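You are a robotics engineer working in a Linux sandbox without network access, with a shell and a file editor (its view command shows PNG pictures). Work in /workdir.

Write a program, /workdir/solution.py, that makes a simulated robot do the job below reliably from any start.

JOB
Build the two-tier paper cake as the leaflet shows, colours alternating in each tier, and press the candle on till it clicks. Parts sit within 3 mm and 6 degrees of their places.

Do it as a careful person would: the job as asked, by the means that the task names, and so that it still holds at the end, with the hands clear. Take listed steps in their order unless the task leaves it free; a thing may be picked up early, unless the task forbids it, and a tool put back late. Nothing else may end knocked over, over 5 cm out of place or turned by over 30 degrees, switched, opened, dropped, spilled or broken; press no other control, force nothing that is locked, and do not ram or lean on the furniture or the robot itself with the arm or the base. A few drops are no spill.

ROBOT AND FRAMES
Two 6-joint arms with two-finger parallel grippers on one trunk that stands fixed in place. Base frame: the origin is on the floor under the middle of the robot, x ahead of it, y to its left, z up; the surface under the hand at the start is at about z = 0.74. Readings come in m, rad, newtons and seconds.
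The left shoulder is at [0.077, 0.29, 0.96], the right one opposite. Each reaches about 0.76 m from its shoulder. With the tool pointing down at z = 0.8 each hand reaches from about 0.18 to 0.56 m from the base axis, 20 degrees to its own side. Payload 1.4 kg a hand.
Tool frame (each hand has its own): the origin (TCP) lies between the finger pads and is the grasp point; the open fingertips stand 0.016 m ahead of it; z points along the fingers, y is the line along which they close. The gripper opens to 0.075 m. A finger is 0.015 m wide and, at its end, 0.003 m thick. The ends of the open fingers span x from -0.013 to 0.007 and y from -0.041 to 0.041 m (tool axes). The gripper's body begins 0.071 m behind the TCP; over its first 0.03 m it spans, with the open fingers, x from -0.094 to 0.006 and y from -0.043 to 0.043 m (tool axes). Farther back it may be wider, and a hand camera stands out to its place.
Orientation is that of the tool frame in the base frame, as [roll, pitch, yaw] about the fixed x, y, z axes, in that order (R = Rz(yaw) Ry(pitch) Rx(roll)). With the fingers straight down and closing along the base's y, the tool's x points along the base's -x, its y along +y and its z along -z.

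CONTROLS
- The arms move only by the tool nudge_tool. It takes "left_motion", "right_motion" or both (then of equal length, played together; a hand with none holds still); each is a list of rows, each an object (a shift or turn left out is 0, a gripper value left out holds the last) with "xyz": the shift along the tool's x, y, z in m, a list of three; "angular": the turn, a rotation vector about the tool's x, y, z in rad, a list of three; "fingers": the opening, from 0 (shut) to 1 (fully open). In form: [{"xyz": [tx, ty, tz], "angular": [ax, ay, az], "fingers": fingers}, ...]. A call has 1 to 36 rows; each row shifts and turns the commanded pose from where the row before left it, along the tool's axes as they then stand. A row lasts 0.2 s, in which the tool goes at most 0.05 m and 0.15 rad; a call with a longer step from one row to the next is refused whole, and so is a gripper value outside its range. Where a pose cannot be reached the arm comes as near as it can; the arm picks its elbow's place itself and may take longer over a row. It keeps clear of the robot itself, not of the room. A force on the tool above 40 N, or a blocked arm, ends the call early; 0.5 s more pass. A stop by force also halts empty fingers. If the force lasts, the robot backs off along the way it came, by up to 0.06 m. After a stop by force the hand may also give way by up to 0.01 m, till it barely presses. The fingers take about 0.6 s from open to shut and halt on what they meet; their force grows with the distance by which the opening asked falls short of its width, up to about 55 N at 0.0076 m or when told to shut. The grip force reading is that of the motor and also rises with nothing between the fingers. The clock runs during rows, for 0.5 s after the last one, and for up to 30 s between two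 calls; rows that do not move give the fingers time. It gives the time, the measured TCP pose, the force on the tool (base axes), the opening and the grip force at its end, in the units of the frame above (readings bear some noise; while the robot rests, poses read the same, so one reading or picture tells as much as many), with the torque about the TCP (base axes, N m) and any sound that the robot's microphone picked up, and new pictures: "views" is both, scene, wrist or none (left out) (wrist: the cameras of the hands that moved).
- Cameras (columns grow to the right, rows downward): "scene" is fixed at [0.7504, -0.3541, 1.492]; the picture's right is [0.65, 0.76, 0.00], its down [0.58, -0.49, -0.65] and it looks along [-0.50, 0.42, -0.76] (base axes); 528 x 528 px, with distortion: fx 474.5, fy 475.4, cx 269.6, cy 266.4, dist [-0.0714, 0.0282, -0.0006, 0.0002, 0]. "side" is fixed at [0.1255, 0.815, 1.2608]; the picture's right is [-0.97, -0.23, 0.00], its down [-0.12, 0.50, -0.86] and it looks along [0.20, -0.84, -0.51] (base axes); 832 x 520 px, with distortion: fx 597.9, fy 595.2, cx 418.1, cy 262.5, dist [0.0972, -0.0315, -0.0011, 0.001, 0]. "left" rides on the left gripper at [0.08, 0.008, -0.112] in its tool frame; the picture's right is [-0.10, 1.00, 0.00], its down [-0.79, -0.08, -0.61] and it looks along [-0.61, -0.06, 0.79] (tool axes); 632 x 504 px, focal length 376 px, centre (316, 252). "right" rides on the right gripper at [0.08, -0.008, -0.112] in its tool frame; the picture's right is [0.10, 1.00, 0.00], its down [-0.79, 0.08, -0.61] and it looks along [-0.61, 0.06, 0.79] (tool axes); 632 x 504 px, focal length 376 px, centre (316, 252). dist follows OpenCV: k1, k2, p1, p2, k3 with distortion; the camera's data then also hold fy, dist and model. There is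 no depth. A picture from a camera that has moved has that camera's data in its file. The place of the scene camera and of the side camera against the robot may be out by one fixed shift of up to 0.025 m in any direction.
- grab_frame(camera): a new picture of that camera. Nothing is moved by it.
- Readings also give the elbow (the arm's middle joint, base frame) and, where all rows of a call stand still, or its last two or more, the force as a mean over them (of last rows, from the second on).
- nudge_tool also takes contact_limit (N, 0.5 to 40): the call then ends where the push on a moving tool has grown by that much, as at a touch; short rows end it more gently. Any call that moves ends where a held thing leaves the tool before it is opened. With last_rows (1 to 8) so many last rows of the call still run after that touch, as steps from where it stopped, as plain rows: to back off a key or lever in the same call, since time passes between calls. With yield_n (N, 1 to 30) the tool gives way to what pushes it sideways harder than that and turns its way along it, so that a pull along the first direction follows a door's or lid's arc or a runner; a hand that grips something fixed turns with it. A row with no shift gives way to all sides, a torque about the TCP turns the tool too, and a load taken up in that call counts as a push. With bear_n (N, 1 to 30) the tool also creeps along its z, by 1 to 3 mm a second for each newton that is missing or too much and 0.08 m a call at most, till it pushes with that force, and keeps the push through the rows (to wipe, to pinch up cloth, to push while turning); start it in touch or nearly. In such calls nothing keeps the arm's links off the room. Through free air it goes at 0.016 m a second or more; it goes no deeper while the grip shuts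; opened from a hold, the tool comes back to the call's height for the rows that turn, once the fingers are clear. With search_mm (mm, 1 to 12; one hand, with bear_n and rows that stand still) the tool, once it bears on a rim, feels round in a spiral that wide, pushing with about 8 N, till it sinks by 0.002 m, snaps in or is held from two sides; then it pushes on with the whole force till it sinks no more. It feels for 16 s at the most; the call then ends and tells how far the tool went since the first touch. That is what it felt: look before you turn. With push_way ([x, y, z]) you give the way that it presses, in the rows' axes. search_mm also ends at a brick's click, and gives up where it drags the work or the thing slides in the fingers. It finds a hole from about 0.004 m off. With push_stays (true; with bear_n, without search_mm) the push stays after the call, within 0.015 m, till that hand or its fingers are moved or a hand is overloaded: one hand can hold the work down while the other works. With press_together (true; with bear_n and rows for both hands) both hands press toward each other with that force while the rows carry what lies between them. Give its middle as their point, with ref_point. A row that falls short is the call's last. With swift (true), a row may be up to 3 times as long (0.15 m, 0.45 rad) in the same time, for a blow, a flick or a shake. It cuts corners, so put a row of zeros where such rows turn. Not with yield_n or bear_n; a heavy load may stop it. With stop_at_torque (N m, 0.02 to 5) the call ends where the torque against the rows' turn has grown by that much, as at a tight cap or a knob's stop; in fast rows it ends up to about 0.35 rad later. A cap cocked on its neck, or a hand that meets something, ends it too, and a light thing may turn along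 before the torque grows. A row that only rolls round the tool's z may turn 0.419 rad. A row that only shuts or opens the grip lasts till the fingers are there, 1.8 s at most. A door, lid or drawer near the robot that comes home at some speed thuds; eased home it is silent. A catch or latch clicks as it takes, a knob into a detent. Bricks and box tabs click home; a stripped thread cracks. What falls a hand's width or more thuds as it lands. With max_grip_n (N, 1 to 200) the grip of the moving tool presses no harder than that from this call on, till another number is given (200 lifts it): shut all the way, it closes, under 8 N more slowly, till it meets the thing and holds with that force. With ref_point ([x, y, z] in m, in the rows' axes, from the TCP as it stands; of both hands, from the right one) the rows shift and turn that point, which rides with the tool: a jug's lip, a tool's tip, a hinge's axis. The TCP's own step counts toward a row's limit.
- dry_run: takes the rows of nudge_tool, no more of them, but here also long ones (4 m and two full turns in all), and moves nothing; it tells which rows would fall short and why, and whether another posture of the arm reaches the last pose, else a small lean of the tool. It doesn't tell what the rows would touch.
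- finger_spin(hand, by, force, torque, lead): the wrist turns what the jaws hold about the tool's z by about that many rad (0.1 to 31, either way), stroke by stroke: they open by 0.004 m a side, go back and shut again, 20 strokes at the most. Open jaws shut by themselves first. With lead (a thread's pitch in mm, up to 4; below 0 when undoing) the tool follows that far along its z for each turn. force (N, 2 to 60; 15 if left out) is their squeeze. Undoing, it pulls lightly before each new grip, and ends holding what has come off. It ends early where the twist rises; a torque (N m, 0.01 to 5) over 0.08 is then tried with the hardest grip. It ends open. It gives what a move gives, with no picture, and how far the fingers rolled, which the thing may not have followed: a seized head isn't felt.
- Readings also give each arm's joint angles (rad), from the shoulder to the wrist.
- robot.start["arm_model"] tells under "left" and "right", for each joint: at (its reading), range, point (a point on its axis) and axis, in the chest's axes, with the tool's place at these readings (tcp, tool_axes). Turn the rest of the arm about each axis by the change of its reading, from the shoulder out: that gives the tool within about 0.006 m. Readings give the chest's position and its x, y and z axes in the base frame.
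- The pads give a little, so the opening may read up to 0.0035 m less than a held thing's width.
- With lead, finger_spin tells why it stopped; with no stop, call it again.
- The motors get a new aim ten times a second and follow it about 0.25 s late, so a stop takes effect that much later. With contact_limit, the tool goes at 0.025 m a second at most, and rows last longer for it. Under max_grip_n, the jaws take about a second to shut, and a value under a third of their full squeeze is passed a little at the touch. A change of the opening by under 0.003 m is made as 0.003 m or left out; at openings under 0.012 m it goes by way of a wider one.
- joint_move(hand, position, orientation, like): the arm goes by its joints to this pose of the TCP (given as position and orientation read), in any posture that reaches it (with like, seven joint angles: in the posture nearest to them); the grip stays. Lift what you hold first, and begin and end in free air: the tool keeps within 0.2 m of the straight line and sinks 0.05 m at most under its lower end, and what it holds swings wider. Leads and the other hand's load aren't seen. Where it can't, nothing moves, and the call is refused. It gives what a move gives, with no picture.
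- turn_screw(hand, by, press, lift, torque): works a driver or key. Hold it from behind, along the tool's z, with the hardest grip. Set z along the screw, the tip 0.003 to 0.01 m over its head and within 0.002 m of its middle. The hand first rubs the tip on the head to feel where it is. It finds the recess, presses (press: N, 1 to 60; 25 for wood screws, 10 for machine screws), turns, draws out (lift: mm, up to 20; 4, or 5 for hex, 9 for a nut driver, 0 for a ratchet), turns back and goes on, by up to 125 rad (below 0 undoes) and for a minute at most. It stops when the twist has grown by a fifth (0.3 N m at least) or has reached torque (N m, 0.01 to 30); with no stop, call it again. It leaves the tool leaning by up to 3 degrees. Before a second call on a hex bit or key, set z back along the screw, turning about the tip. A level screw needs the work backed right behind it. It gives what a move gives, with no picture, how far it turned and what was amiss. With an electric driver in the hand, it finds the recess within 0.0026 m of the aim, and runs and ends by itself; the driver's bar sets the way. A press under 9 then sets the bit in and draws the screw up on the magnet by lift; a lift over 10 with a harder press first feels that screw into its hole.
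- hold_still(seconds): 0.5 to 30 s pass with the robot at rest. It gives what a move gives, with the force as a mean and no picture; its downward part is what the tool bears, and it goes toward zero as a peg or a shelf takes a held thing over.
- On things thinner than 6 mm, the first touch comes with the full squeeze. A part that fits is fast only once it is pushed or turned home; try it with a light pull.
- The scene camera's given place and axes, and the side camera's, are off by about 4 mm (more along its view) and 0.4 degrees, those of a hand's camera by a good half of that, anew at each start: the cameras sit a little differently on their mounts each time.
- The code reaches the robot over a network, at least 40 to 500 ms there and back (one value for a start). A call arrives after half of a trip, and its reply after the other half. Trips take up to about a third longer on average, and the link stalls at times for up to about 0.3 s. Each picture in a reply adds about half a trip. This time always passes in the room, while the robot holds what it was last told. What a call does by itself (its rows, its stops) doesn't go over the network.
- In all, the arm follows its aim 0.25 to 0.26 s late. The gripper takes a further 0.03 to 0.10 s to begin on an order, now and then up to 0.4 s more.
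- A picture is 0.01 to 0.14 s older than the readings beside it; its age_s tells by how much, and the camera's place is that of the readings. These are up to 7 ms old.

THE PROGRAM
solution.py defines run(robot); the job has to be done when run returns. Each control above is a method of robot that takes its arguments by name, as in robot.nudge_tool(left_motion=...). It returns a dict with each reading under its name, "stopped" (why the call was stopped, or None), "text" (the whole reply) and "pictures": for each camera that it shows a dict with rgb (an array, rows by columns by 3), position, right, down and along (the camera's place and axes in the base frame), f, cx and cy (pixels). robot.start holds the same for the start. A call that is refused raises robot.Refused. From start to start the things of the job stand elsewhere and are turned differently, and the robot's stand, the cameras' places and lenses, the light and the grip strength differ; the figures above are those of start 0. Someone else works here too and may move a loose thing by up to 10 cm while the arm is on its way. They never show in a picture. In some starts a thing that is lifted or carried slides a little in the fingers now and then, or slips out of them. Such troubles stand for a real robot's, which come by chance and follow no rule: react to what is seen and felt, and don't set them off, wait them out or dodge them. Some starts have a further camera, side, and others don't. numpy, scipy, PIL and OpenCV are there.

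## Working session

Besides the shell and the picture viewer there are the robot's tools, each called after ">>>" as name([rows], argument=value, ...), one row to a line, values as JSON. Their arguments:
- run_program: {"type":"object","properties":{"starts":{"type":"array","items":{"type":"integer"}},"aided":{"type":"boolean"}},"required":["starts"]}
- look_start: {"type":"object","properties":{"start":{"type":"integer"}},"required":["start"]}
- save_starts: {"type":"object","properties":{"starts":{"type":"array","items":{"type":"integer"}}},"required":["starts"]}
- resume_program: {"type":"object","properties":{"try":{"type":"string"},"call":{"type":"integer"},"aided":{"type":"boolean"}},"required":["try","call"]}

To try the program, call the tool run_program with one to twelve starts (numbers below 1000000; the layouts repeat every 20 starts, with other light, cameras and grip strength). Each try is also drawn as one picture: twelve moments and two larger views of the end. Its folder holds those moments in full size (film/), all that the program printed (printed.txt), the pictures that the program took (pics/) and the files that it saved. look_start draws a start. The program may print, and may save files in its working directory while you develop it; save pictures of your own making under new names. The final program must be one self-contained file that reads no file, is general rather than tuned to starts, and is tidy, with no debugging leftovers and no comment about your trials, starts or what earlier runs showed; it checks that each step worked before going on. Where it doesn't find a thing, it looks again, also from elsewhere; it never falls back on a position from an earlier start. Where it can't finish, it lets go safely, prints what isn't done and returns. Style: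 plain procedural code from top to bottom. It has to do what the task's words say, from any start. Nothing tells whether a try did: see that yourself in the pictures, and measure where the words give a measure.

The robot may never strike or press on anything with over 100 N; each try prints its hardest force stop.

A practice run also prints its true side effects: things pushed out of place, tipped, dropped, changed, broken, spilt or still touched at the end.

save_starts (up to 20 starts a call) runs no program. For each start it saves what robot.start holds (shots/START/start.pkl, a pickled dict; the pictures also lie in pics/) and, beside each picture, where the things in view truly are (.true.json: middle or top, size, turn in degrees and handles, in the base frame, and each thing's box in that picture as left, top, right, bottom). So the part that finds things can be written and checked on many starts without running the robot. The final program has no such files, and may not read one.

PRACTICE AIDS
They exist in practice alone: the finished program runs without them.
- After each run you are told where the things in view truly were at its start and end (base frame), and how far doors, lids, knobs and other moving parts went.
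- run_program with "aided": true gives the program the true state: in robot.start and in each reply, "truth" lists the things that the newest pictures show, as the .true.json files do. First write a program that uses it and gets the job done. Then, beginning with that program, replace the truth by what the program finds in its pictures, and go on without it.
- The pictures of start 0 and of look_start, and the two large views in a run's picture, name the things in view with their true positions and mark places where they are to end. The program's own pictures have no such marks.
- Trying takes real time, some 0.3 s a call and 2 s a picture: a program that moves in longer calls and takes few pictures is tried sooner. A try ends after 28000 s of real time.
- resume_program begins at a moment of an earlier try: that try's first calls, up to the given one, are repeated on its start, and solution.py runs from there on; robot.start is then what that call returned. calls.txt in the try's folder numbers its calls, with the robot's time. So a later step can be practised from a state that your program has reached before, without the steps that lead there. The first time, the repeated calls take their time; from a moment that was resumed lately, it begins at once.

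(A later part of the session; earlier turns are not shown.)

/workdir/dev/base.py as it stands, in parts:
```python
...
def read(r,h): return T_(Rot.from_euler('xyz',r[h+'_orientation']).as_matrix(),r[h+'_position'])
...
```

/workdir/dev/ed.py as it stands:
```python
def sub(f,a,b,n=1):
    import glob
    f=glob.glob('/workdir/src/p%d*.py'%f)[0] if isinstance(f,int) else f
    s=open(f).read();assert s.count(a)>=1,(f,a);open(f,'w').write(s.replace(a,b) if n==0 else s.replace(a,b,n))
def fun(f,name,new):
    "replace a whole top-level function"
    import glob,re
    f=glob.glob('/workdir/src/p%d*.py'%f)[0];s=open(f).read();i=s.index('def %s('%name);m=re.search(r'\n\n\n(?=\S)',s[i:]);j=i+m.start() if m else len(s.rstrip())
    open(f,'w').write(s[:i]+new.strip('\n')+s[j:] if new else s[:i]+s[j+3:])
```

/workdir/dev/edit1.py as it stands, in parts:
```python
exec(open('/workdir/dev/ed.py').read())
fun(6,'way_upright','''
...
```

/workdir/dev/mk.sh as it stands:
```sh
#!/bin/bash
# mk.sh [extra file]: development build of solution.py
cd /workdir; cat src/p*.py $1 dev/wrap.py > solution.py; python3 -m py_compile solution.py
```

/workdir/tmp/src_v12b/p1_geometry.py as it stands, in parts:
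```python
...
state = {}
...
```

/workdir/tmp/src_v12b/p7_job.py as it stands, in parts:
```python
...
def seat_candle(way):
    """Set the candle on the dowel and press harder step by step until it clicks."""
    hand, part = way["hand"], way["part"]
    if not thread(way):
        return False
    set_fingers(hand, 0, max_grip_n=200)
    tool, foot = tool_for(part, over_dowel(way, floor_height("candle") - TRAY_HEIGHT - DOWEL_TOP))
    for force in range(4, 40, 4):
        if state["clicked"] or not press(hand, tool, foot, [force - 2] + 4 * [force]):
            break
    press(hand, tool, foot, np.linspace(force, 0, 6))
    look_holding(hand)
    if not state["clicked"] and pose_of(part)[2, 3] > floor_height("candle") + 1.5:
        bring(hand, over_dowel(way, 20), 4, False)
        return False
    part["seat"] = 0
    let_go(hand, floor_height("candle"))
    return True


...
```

```bash
cd /workdir && sed -n 95,190p src/p2*.py; cat src/p3*.py
```

```text
            "grip": np.array([rose_x, 0, height + 2.5]), "width": 18.0, "height": height,
            "aside": radius / (4 if colour in ("brown", "white") else 8), "rise": 60.0}


def plate_model(radius, floor, rim, hub, hub_top):
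    inner, outer, rim_top = rim
    count = round(radius * 1.25)
    edges = circle(radius, 0, count, (0, 1), 1, "any")
    edges += circle(outer, rim_top, count, (-1, 0), 0, "paper") + circle(inner, rim_top, count, (1, 0), 0, "paper")
    edges += circle(inner, floor, count, (-1, 0), -1, "gold")
    edges += circle(hub, hub_top, 20, (-1, 0), 0, "paper") + circle(hub, floor, 20, (1, 0), 1, "gold")
    faces = patch([inner * 0.6, inner - 7], floor, 20, "gold") + patch([hub - 3.5], hub_top, 6, "paper")
    faces += patch([radius + 8], 0, 20, "gold", sign=-1)
    return {"edges": np.array(edges), "faces": np.array(faces), "skin": np.array(faces[:20]), "round": True,
            "posts": [(0, hub, floor, hub_top, 10, "tube")],
            "solids": [cylinder(hub, floor, hub_top), cylinder(radius - 0.5, 0, floor - 0.5, count=24)],
            "bulk": np.array([(0, radius, rim_top), (0, hub, hub_top)]),
            "middle": np.array([0, 0, floor]), "size": radius, "floor": floor, "rim": rim_top, "hub": hub_top}


def drum_model():
    model = plate_model(96.6, 12.1, (86.7, 90.4, 18.9), 12.5, 52.3)
    model["posts"] += [(0, 4, 52.3, 103, 12, "wood"), (0, 4, 104, 113, 6, "wood")]
    model["solids"].append(cylinder(4, 52.3, 118))
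    return {**model, "bulk": np.vstack([model["bulk"], (0, 4, 118)])}


def board_model():
    model = plate_model(56.2, 3.0, (52.4, 55.8, 8.9), 10.55, 50.6)
    model["edges"] = np.vstack([model["edges"], circle(4.4, 50.6, 12, (1, 0), 0, "paper")])
    return {**model, "grip": np.array([0, 0, 32.0]), "width": 21.1, "aside": 0.0, "rise": 78.0, "hover": 14.0,
            "stub": 8.0}


def candle_model():
    edges = circle(11, 0, 20, (0, 1), 1, "any") + circle(11, 3.85, 20, (-1, 0), -1, "gold")
    edges += circle(7.4, 3.85, 16, (0, 1), 1, "blue") + circle(7.4, 45.1, 16, (-1, 0), 0, "blue")
    edges += circle(7.5, 15, 14, (0, -1), 1, "blue") + circle(7.5, 37.5, 14, (0, 1), 1, "blue")
    faces = sum((patch([4], z, 4, "wax") for z in (10, 18, 26, 34)), []) + patch([4], 41, 6, "blue")
    faces += patch([1], 58, 3, "flame") + patch([14], 4, 8, "blue", sign=-1)
    return {"edges": np.array(edges), "faces": np.array(faces), "skin": np.array(patch([7.4], 25, 8, "wax")),
            "round": True, "posts": [(0, 7.4, 3.85, 45.1, 16, "wax"), (0, 4.1, 53, 58, 3, "flame")],
            "solids": [cylinder(7.4, 3.85, 45.1), cylinder(4, 45.1, 67), cylinder(11, 0, 3.85)],
            "bulk": np.array([(0, 11, 67)]),
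            "middle": np.array([0, 0, 25.0]), "size": 14.0, "grip": np.array([0, 0, 7.0]), "width": 14.8,
            "aside": 0.0, "rise": 42.0, "hover": 28.0}


def finger_model(side):
    inward = np.array([0, -side, 0])
    edges = line((6.8, side * 2.7, 15.8), (6.8, side * 7.5, -11.2), 12, inward, NONE, "finger")
    edges += line((6.8, side * 7.5, -11.2), (6.8, side * 19, -38.7), 11, inward, NONE, "finger")
    edges += line((6.8, 0, 15.8), (6.8, side * 2.7, 15.8), 2, -UP, NONE, "finger")
    edges += line((6.8, 0, 15.8), (-5.8, 0, 15.8), 5, -inward, NONE, "finger")
    edges += line((-5.8, 0, 15.8), (-40.1, side * 1.5, -24.2), 16, -inward, NONE, "finger")
    return {"edges": np.array(edges), "posts": [], "middle": NONE}


def gripper_solids(gap):
    """The fingers and the body of the gripper, in the tool frame."""
    solids = [np.array([(1, 0, 0, 7), (-1, 0, 0, 94), (0, 1, 0, 48), (0, -1, 0, 48), (0, 0, 1, -58), (0, 0, -1, 200)])]
    for side in (-1, 1):
        for thick, slope, low, high in ((5.6, 0.18, -11.5, 16), (2.8, 0.42, -60, -11.5)):
            planes = np.array([(1, 0, 0, 7), (-1, 0, 0.95, 22), (0, 0, 1, high), (0, 0, -1, -low),
                               (0, -side, 0, -gap / 2), (0, side, slope, gap / 2 + thick)])
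            solids.append(planes / norm(planes[:, :3], axis=1)[:, None])
    return solids


def gripper_points(gap):
    """Points all over the fingers, the gripper's body, the camera and the wrist, in the tool frame."""
    points = [(x, y, z) for x in np.linspace(-94, 7, 11) for y in np.linspace(-48, 48, 11) for z in (-71, -105)]
    points += [(x, y, z) for x in np.linspace(15, 110, 10) for y in np.linspace(-32, 32, 7)
               for z in (-112 + 0.7 * max(min(x, 95) - 70, 0), -135)]
    points += [(x, y, z) for x in (-80, -44, -8) for y in (-36, 0, 36) for z in (-135, -170, -200)]
    for z in np.linspace(16, -68, 11):
        thick = max(5.6 - 0.18 * z, 2.8 - 0.42 * z)
        points += [(x, side * (gap / 2 + y), z) for x in np.linspace(0.95 * z - 22, 7, int(3 + (16 - z) / 9))
                   for y in (0, thick / 2, thick) for side in (-1, 1)]
    return np.array(points)


MODELS = {"drum": drum_model(), "board": board_model(), "candle": candle_model(),
          "finger+": finger_model(1), "finger-": finger_model(-1)}
LARGE, SMALL = ("pink", "brown"), ("yellow", "white")
MODELS.update({name: wedge_model(name, (12.2, 5.07), (78.55, 32.59), 85, 39.7, 68.9) for name in LARGE})
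MODELS.update({name: wedge_model(name, (11.6, 6.06), (45.27, 25.47), 52, 31.7, 36.3) for name in SMALL})
KIT = ["drum"] + 4 * ["pink"] + 4 * ["brown"] + ["board"] + 3 * ["yellow"] + 3 * ["white"] + ["candle"]


# ---------------------------------------------------------------- arms

# The errors of an arm, as the filter holds them.
OFFSET, SAG, STAND, PLAY, MOUNT = slice(0, 6), slice(6, 12), slice(12, 18), slice(18, 24), slice(24, 30)
ERROR_SPREAD = np.r_[[0.035] * 6, 0, 2e-5, 3e-5, 8e-5, 8e-5, 0, [20] * 3, [0.012] * 3,
                     [0.6] * 3, [0.0035] * 3, [1.5] * 3, [0.003] * 3]
ARM_SIZE = len(ERROR_SPREAD)
JOINTS = [0, 1, 3, 4, 5, 6]
LEAST_BEND, LEAST_ELBOW = 0.25, 0.56
# A joint starts to turn when its aim is FRICTION away from the middle of its dead band, which lies at LEAD.
FRICTION = np.array([0.008, 0.019, 0.015, 0.015, 0.013, 0.016])
LEAD = np.array([0, -0.004, -0.001, -0.002, 0, 0])
STIFFNESS = 1000 * np.array([72, 72, 72, 24, 10, 10])


def read_pose(reply, hand):
    turn = Rotation.from_euler("xyz", reply[hand + "_orientation"]).as_matrix()
    return frame(1000 * np.array(reply[hand + "_position"]), turn)


def camera_pose(picture):
    axes = np.transpose([picture["right"], picture["down"], picture["along"]])
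    return frame(1000 * np.array(picture["position"]), Rotation.from_matrix(axes).as_matrix())


def load_arm(start, hand):
    model, chest = start["arm_model"][hand], np.array(start["chest position"])
    axes = np.array(model["axis"])[JOINTS]
    axes /= norm(axes, axis=1)[:, None]
    points = 1000 * (np.array(model["point"])[JOINTS] + chest)
    tool = Rotation.from_matrix(np.transpose(model["tool_axes"])).as_matrix()
    first = HANDS.index(hand) * ARM_SIZE
    return {"at": np.array(model["at"])[JOINTS], "range": np.array(model["range"])[JOINTS],
            "axes": axes, "points": points, "tool": frame(1000 * (model["tcp"] + chest), tool),
            "wrist": points[5] + axes[5] * (axes[5] @ (points[4] - points[5])),
            "mount": inv(read_pose(start, hand)) @ camera_pose(start["pictures"][hand]),
            "errors": np.zeros(ARM_SIZE), "columns": slice(first, first + ARM_SIZE),
            "command": read_pose(start, hand), "lead": LEAD.copy(), "friction": FRICTION.copy(),
            "tints": np.zeros((0, 3), np.float32)}


def chain(arm, joints):
    """The tool's pose by the arm model, and the twist of each joint."""
    pose, twists = np.eye(4), np.zeros((6, 6))
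    for i, (axis, point) in enumerate(zip(arm["axes"], arm["points"])):
        twists[3:, i] = pose[:3, :3] @ axis
        twists[:3, i] = skew(carried(pose, point)) @ twists[3:, i]
        turn = rotation(axis * (joints[i] - arm["at"][i]))
        pose = pose @ frame(point - turn @ point, turn)
    return pose @ arm["tool"], twists


def model_joints(arm, tool, bend=0.02):
    """Invert chain. A pose beyond reach is drawn in till the elbow has this bend; also give by how much."""
    (swing, pitch, _, _, yaw, roll), points = arm["axes"], arm["points"]
    motion = tool @ inv(arm["tool"])
    wrist = carried(motion, arm["wrist"]) - points[0]
    base = angle_about(swing, arm["wrist"] - points[0], wrist)
    back = rotation(-base * swing)
    turn = back @ motion[:3, :3]
    total = angle_about(pitch, skew(pitch) @ roll, skew(pitch) @ turn @ roll)
    turn = rotation(-total * pitch) @ turn
    fifth = angle_about(yaw, roll, turn @ roll)
    sixth = angle_about(roll, yaw, rotation(-fifth * yaw) @ turn @ yaw)
    upper, fore = points[2] - points[1], points[3] - points[2]
    span = points[0] + back @ wrist + rotation(total * pitch) @ (points[3] - arm["wrist"]) - points[1]
    squares, doubled = upper @ upper + fore @ fore, 2 * norm(upper) * norm(fore)
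    room = np.sqrt(max(squares + doubled * np.cos(bend) - span[2] ** 2, 1.0))
    short = max(norm(span[:2]) - room, 0.0)
    span[:2] *= 1 - short / norm(span[:2])
    elbow = np.arccos(np.clip((span @ span - squares) / doubled, -1, 1)) - angle_about(pitch, upper, fore)
    shoulder = angle_about(pitch, upper + rotation(elbow * pitch) @ fore, span)
    joints = arm["at"] + (base, shoulder, elbow, total - shoulder - elbow, fifth, sixth)
    return wrapped(joints), short


def levers(arm, joints):
    """How fast each joint lifts the gripper's weight."""
    pose, twists = chain(arm, joints)
    return twists[2] - skew(carried(pose, (-40, 0, -100)))[2] @ twists[3:]


def friction_at(arm, joints):
    """The shoulder's friction grows with its load."""
    return arm["friction"] * (1, 0.37 + abs(levers(arm, joints)[1]) / 475, 1, 1, 1, 1)


def corrections(arm):
    errors, shoulder = arm["errors"], frame(arm["points"][0])
    return shoulder @ frame(*errors[STAND].reshape(2, 3)) @ inv(shoulder), frame(*errors[PLAY].reshape(2, 3))


def true_tool(arm, joints):
    """The tool's true pose at these readings, and its twist for each error of the arm."""
    lever, (stand, play) = levers(arm, joints), corrections(arm)
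    pose, twists = chain(arm, joints + arm["errors"][OFFSET] + arm["errors"][SAG] * lever)
    pose, twists = stand @ pose @ play, adjoint(stand) @ twists
    return pose, np.hstack([twists, twists * lever, adjoint(frame(arm["points"][0])), adjoint(pose), np.zeros((6, 6))])


def joints_for(arm, tool):
    """Invert true_tool; also give how far the pose lies beyond reach."""
    stand, play = corrections(arm)
    joints, short = model_joints(arm, inv(stand) @ tool @ inv(play), LEAST_BEND)
    joints = joints - arm["errors"][OFFSET]
    return joints - arm["errors"][SAG] * levers(arm, joints), short


def joint_room(arm, joints):
    return min((joints - arm["range"][:, 0]).min(), (arm["range"][:, 1] - joints).min())


def joints_now(hand):
    return model_joints(state[hand], read_pose(state["reply"], hand))[0]


def tool_now(hand):
    return true_tool(state[hand], joints_now(hand))[0]


def gap_now(hand):
    return 1000 * state["reply"][hand + "_finger_gap"]
```

```bash
cd /workdir && sed -n 1,120p src/p4*.py; sed -n 225,299p src/p4*.py; sed -n '/^def mean_match/,/^def follow_nudged/p' src/p4*.py
```

```text
# ---------------------------------------------------------------- the filter

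SIZE = 2 * ARM_SIZE + 6 * len(KIT)
FIT_SLACK = np.diag(np.r_[[0.15] * 3, [0.003] * 3] ** 2)
GOOD_MATCH, FAIR_MATCH = 0.58, 0.5


def start_filter(start):
    state.update(reply=start, spread=np.zeros((SIZE, SIZE)), parts=[], tray=np.zeros((0, 2), np.float32))
    for hand in HANDS:
        arm = state[hand] = load_arm(start, hand)
        arm["last_look"] = joints_now(hand)
        pose, twists = true_tool(arm, arm["last_look"])
        rows = (inv(adjoint(pose)) @ twists)[:3]
        state["spread"][arm["columns"], arm["columns"]] = np.linalg.solve(
            np.eye(ARM_SIZE) + np.diag(ERROR_SPREAD ** 2) @ rows.T @ rows / 10 ** 2, np.diag(ERROR_SPREAD ** 2))
    for index, kind in enumerate(KIT):
        first = 2 * ARM_SIZE + 6 * index
        state["parts"].append({"kind": kind, "pose": None, "hand": None, "doubt": True, "fell": False, "match": None,
                               "shown": 0, "seat": None, "fixes": 0, "failed": [],
                               "columns": slice(first, first + 6)})


def known_parts():
    return [part for part in state["parts"] if part["pose"] is not None]


def pose_of(part):
    return tool_now(part["hand"]) @ part["pose"] if part["hand"] else part["pose"]


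def middle_of(part):
    return carried(pose_of(part), MODELS[part["kind"]]["middle"])


def centre_of(part):
    return part["pose"] @ frame(MODELS[part["kind"]]["middle"])


def turn_between(kind, a, b):
    return tilt(inv(a) @ b) if MODELS[kind]["round"] else norm(rotation_vector(inv(a) @ b))


def lies(part):
    """Whether a wedge is nearer to lying on its side than to standing."""
    return not MODELS[part["kind"]]["round"] and tilt(pose_of(part)) > 1.05


def loosen(parts, pivot, spreads):
    """Allow that parts have moved as one, by about these shifts along and turns about the axes of pivot."""
    link = np.zeros((SIZE, 6))
    for part in parts:
        link[part["columns"]] = adjoint(inv(centre_of(part)) @ pivot) * spreads
        link[part["columns"]][5] *= not MODELS[part["kind"]]["round"]
    state["spread"] += link @ link.T


def loosen_level(parts, shift, turn, upward=0.0, tip=0.0):
    loosen(parts, centre_of(parts[0]), (shift, shift, upward, tip, tip, turn))


def put(part, pose):
    """Set the pose of a part afresh."""
    part["pose"] = pose
    state["spread"][part["columns"]] = state["spread"][:, part["columns"]] = 0
    loosen_level([part], 0.1, 0.002, 0.15, 0.002)


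def pads_of(part):
    """A frame between the pads, with y along their line of closing and z along the held part's upright."""
    up = part["pose"][:3, 2]
    return frame((0.5, 0, 9), (0, np.arctan2(up[0], up[2]), 0))


def forget_play(hand):
    """What the arm model misses holds only near the posture in which it was seen."""
    arm, joints = state[hand], joints_now(hand)
    keep = 0.95 * np.exp(-norm(joints - arm["last_look"]) / 0.7)
    columns = np.arange(SIZE)[arm["columns"]][PLAY]
    arm["last_look"] = joints
    arm["errors"][PLAY] *= keep
    state["spread"][columns] *= keep
    state["spread"][:, columns] *= keep
    state["spread"][columns, columns] += (1 - keep ** 2) * ERROR_SPREAD[PLAY] ** 2


def snapshot():
    return (state["spread"].copy(), [state[hand]["errors"].copy() for hand in HANDS],
            [part["pose"] for part in state["parts"]])


def restore(saved):
    state["spread"] = saved[0].copy()
    for hand, errors in zip(HANDS, saved[1]):
        state[hand]["errors"] = errors.copy()
    for part, pose in zip(state["parts"], saved[2]):
        part["pose"] = pose


def advance(step):
    for hand in HANDS:
        state[hand]["errors"] += step[state[hand]["columns"]]
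    for part in known_parts():
        middle = MODELS[part["kind"]]["middle"]
        shift, turn = step[part["columns"]].reshape(2, 3)
        part["pose"] = part["pose"] @ frame(middle + shift, turn) @ frame(-middle)


def filter_step(terms, taken):
    """The step that best meets the terms, after the step already taken, and the new spread."""
    weight, pull = np.zeros((SIZE, SIZE)), np.zeros(SIZE)
    for link, rows, misses, weights in terms:
        local = (rows.T * weights) @ rows
        slack = link.T @ inv(np.eye(6) + local @ FIT_SLACK)
        weight += slack @ local @ link
        pull += slack @ ((rows.T * weights) @ misses)
    spread = np.linalg.solve(np.eye(SIZE) + state["spread"] @ weight, state["spread"])
    spread = (spread + spread.T) / 2
    return spread @ (pull + weight @ taken) - taken, spread

def outline(view, part):
    """The visible outline of a part: points, pixels, outward normals in the picture and colours."""
    model, pose, eye = MODELS[part["kind"]], pose_of(part), view["camera"][:3, 3]
    edges = [model["edges"]]
    for x, radius, low, high, count, colour in model["posts"]:
        ray = (carried(inv(pose), eye) - (x, 0, 0)) * (1, 1, 0)
        for side in (-1, 1):
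            out = rotation(side * np.arccos(min(radius / norm(ray), 1)) * UP) @ ray / norm(ray)
            edges.append(line(radius * out + (x, 0, low), radius * out + (x, 0, high), count, -out, NONE, colour))
    edges = np.vstack(edges)
    points = carried(pose, edges[:, :3])
    along, inward, facing = (edges[:, i:i + 3] @ pose[:3, :3].T for i in (3, 6, 9))
    rays = (eye - points) / norm(eye - points, axis=1)[:, None]
    keep = (abs((along * rays).sum(1)) < 0.95) & (~facing.any(1) | ((facing * rays).sum(1) > 0.15))
    keep = np.flatnonzero(keep)
    if "columns" in part:
        keep = keep[in_sight(view, points[keep], view["near"] + view["far"] + int(part["doubt"]) * solids_of(part))]
    else:
        keep = keep[in_sight(view, points[keep], [])]
    points, along, inward = points[keep], along[keep], inward[keep]
    pixels = project(view, points)
    normals = (project(view, points + 0.1 * along) - pixels)[:, ::-1] * (1, -1)
    normals /= norm(normals, axis=1)[:, None]
    normals[((project(view, points + 0.01 * inward) - pixels) * normals).sum(1) > 0] *= -1
    if "columns" in part and lies(part):
        edges[:, 12] = COLOUR["paint"]
    return points, pixels, normals, edges[keep, 12].astype(int)


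def edges_near(view, pixels, normals, colours, reach):
    """Steps in the picture along each normal: their offsets, and how well each fits the colour."""
    steps, along = np.arange(-reach - 2, reach + 3), normals[:, ::-1] * (1, -1)
    lab = tint = 0
    for aside in (-1.5, 0, 1.5):
        xy = ((pixels + aside * along)[:, None] + steps[:, None] * normals[:, None]).astype(np.float32)
        lab = lab + cv2.remap(view["lab"], xy, None, cv2.INTER_LINEAR, borderMode=cv2.BORDER_REPLICATE) / 3
        tint = tint + cv2.remap(view["tint"], xy, None, cv2.INTER_LINEAR, borderMode=cv2.BORDER_REPLICATE) / 3
    slope = norm(lab[:, 2:] - lab[:, :-2], axis=2)
    before, here, after = slope[:, :-2], slope[:, 1:-1], slope[:, 2:]
    peak = (here > before) & (here >= after)
    offsets = steps[2:-2] + peak * 0.5 * (before - after) / np.minimum(before - 2 * here + after, -1e-6)
    inside = np.sqrt(likeness(tint[:, :-4], colours[:, None])) * np.where(colours == COLOUR["any"], 0.5, 1)[:, None]
    return offsets, peak * here ** 2 / (here ** 2 + 16) * (0.05 + 0.95 * inside)


def fit_outlines(view, parts):
    """Fit the filter to the edges in the view, and note in each part how well it matches."""
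    taken, spread = np.zeros(SIZE), state["spread"]
    for shrinks in ((1, 0.7), (0.5, 0.35), (0.2, 0)):
        samples = []
        for part in parts:
            points, pixels, normals, colours = outline(view, part)
            part["match"], part["shown"] = None, np.count_nonzero(colours)
            if part["shown"] >= 14:
                link, centre = link_of(view, part)
                rows = pixel_rows(view, centre, points, normals)
                blur = np.clip(np.sqrt(((rows @ link @ state["spread"]) * (rows @ link)).sum(1)), 2, 7)
                reach = int(3 + 2.2 * shrinks[0] * blur.max())
                samples.append((part, link, rows, colours, blur, *edges_near(view, pixels, normals, colours, reach)))
        step = np.zeros(SIZE)
        for shrink in np.repeat(shrinks, 2):
            terms = []
            for part, link, rows, colours, blur, offsets, strengths in samples:
                width = np.maximum(shrink * blur, 1)
                odds = strengths * np.exp(-0.5 * ((offsets - (rows @ (link @ step))[:, None]) / width[:, None]) ** 2)
                total = odds.sum(1)
                found = total / (total + 0.15)
                part["match"] = found[colours > 0].mean()
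                terms.append((link, rows, (odds * offsets).sum(1) / (total + 1e-9), found / width ** 2))
            step, spread = filter_step(terms, taken)
        advance(step)
        taken += step
        aim(view)
    state["spread"] = spread

def mean_match(parts):
    seen = [part for part in parts if part["match"] is not None]
    return np.average([part["match"] for part in seen], weights=[part["shown"] for part in seen]) if seen else 0


def best_fit(view, parts, trials, bar):
    """Try moves of parts, each with its spreads and a handicap, and keep the one that matches best above bar."""
    saved = snapshot()
    best = (bar, saved, [part["match"] for part in parts])
    for pivot, move, spreads, handicap in trials:
        for part in parts:
            part["pose"] = pivot @ move @ inv(pivot) @ part["pose"]
        loosen(parts, pivot, spreads)
        aim(view)
        if spreads[0] > 2:
            for part in parts:
                align(view, part)
        fit_outlines(view, parts)
        if mean_match(parts) - handicap > best[0]:
            best = (mean_match(parts) - handicap, snapshot(), [part["match"] for part in parts])
        restore(saved)
    restore(best[1])
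    for part, match in zip(parts, best[2]):
        part["match"] = match
    aim(view)


def slopes_of(view):
    """The steps of colour across and down the picture, each scaled to one at the most."""
    if "slopes" not in view:
        slopes = np.dstack([cv2.Sobel(view["lab"], cv2.CV_32F, *way) for way in ((1, 0), (0, 1))])
        view["slopes"] = slopes / np.sqrt(np.square(slopes).sum(2, keepdims=True) + 15 ** 2)
    return view["slopes"]


def slopes_at(view, points):
    pixels = project(view, points).astype(np.float32)
    return np.dstack([cv2.remap(half, pixels, None, cv2.INTER_LINEAR) for half in np.dsplit(slopes_of(view), 2)])


def clear_of_others(view, points):
    return in_sight(view, points, view["near"] + [(pose, planes + (0, 0, 0, 1.2)) for pose, planes in view["far"]])


def remember_looks(view, part):
    """Keep the points of a held part at which the picture shows the clearest steps."""
    eye, points = view["camera"][:3, 3], far_points(view, 2).reshape(-1, 3)
    ways = [passage(points, eye, *solid) for solid in solids_of(part)]
    shares = np.max([leave * (enter < leave) for enter, leave in ways], 0)
    points = (points + shares[:, None] * (eye - points))[shares > 0]
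    points = points[clear_of_others(view, points)]
    if len(points) > 300:
        slopes = slopes_at(view, points[None])[0]
        clearest = np.argsort(-norm(slopes, axis=1))[:600]
        part["looks"] = carried(inv(pose_of(part)), points[clearest]), slopes[clearest]


def slide_of(view, part):
    """How a held part has slid and swung between the pads, going by its remembered looks. None if they are gone."""
    (points, slopes), pads = part["looks"], pads_of(part)
    points, units = carried(inv(pads) @ part["pose"], points), np.array([1, 1, 1, 0.03, 0.03, 0.03])

    def scores(moves):
        poses = [view["tool"] @ pads @ frame(*(move * units).reshape(2, 3)) for move in moves]
        places = np.array([carried(pose, points) for pose in poses])
        return (slopes_at(view, places) * slopes).sum(2).mean(1) - 0.015 * np.sqrt(norm(moves, axis=1))

    model = MODELS[part["kind"]]
    sinks = np.arange(-5, min(model["bulk"][:, 2].max() - model["grip"][2] - 2, 22), 0.7)
    grid = np.array([(0, 0, -sink, 0, swing, 0) for sink in sinks for swing in range(-14, 15)])
    steps, found = np.vstack([np.zeros(6), np.eye(6)[[0, 2, 4, 5]], -np.eye(6)[[0, 2, 4, 5]]]), []
    for move in (np.zeros(6), *grid[np.argsort(-scores(grid))[:4]]):
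        for size in np.repeat((0.8, 0.4, 0.2), 4):
            move = move + size * steps[scores(move + size * steps).argmax()]
        found.append(move)
    fits = scores(np.array(found))
    return found[fits.argmax()] * units if fits.max() > 0.25 * np.square(slopes).sum(1).mean() else None


def follow_held(view, part):
    """Fit a part that has just been gripped. From then on, see whether it moves in the fingers."""
    if part["looks"] is None:
        fit_outlines(view, [part])
        remember_looks(view, part)
        return
    pads, slide = pads_of(part), slide_of(view, part)
    if slide is not None:
        part["pose"] = pads @ frame(*slide.reshape(2, 3)) @ inv(pads) @ part["pose"]
        aim(view)
        return
    best_fit(view, [part], [(pads, frame(NONE, (0, swing, 0)), (2, 0.3, 2, 0.03, 0.06, 0.05), 0.03 * abs(swing))
                            for swing in np.arange(-1.2, 1.3, 0.12)], GOOD_MATCH)
    if part["match"]:
        remember_looks(view, part)


def follow_nudged(view, parts):
```

```bash
cd /workdir && python3 - <<'EOF'
exec(open('/workdir/dev/ed.py').read())
sub(7,'''    """Set the candle on the dowel and press harder step by step until it clicks."""
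    hand, part = way["hand"], way["part"]
''','''    """Set the candle on the dowel and press harder step by step until it clicks."""
    hand, part, state["clicked"] = way["hand"], way["part"], False
''')
EOF
cp -r src tmp/src_v12c && bash dev/mk.sh; du -sh runs; df -h . | tail -1
```

```text
50G	runs
/dev/vda        252G   54G   28G  66% /
```

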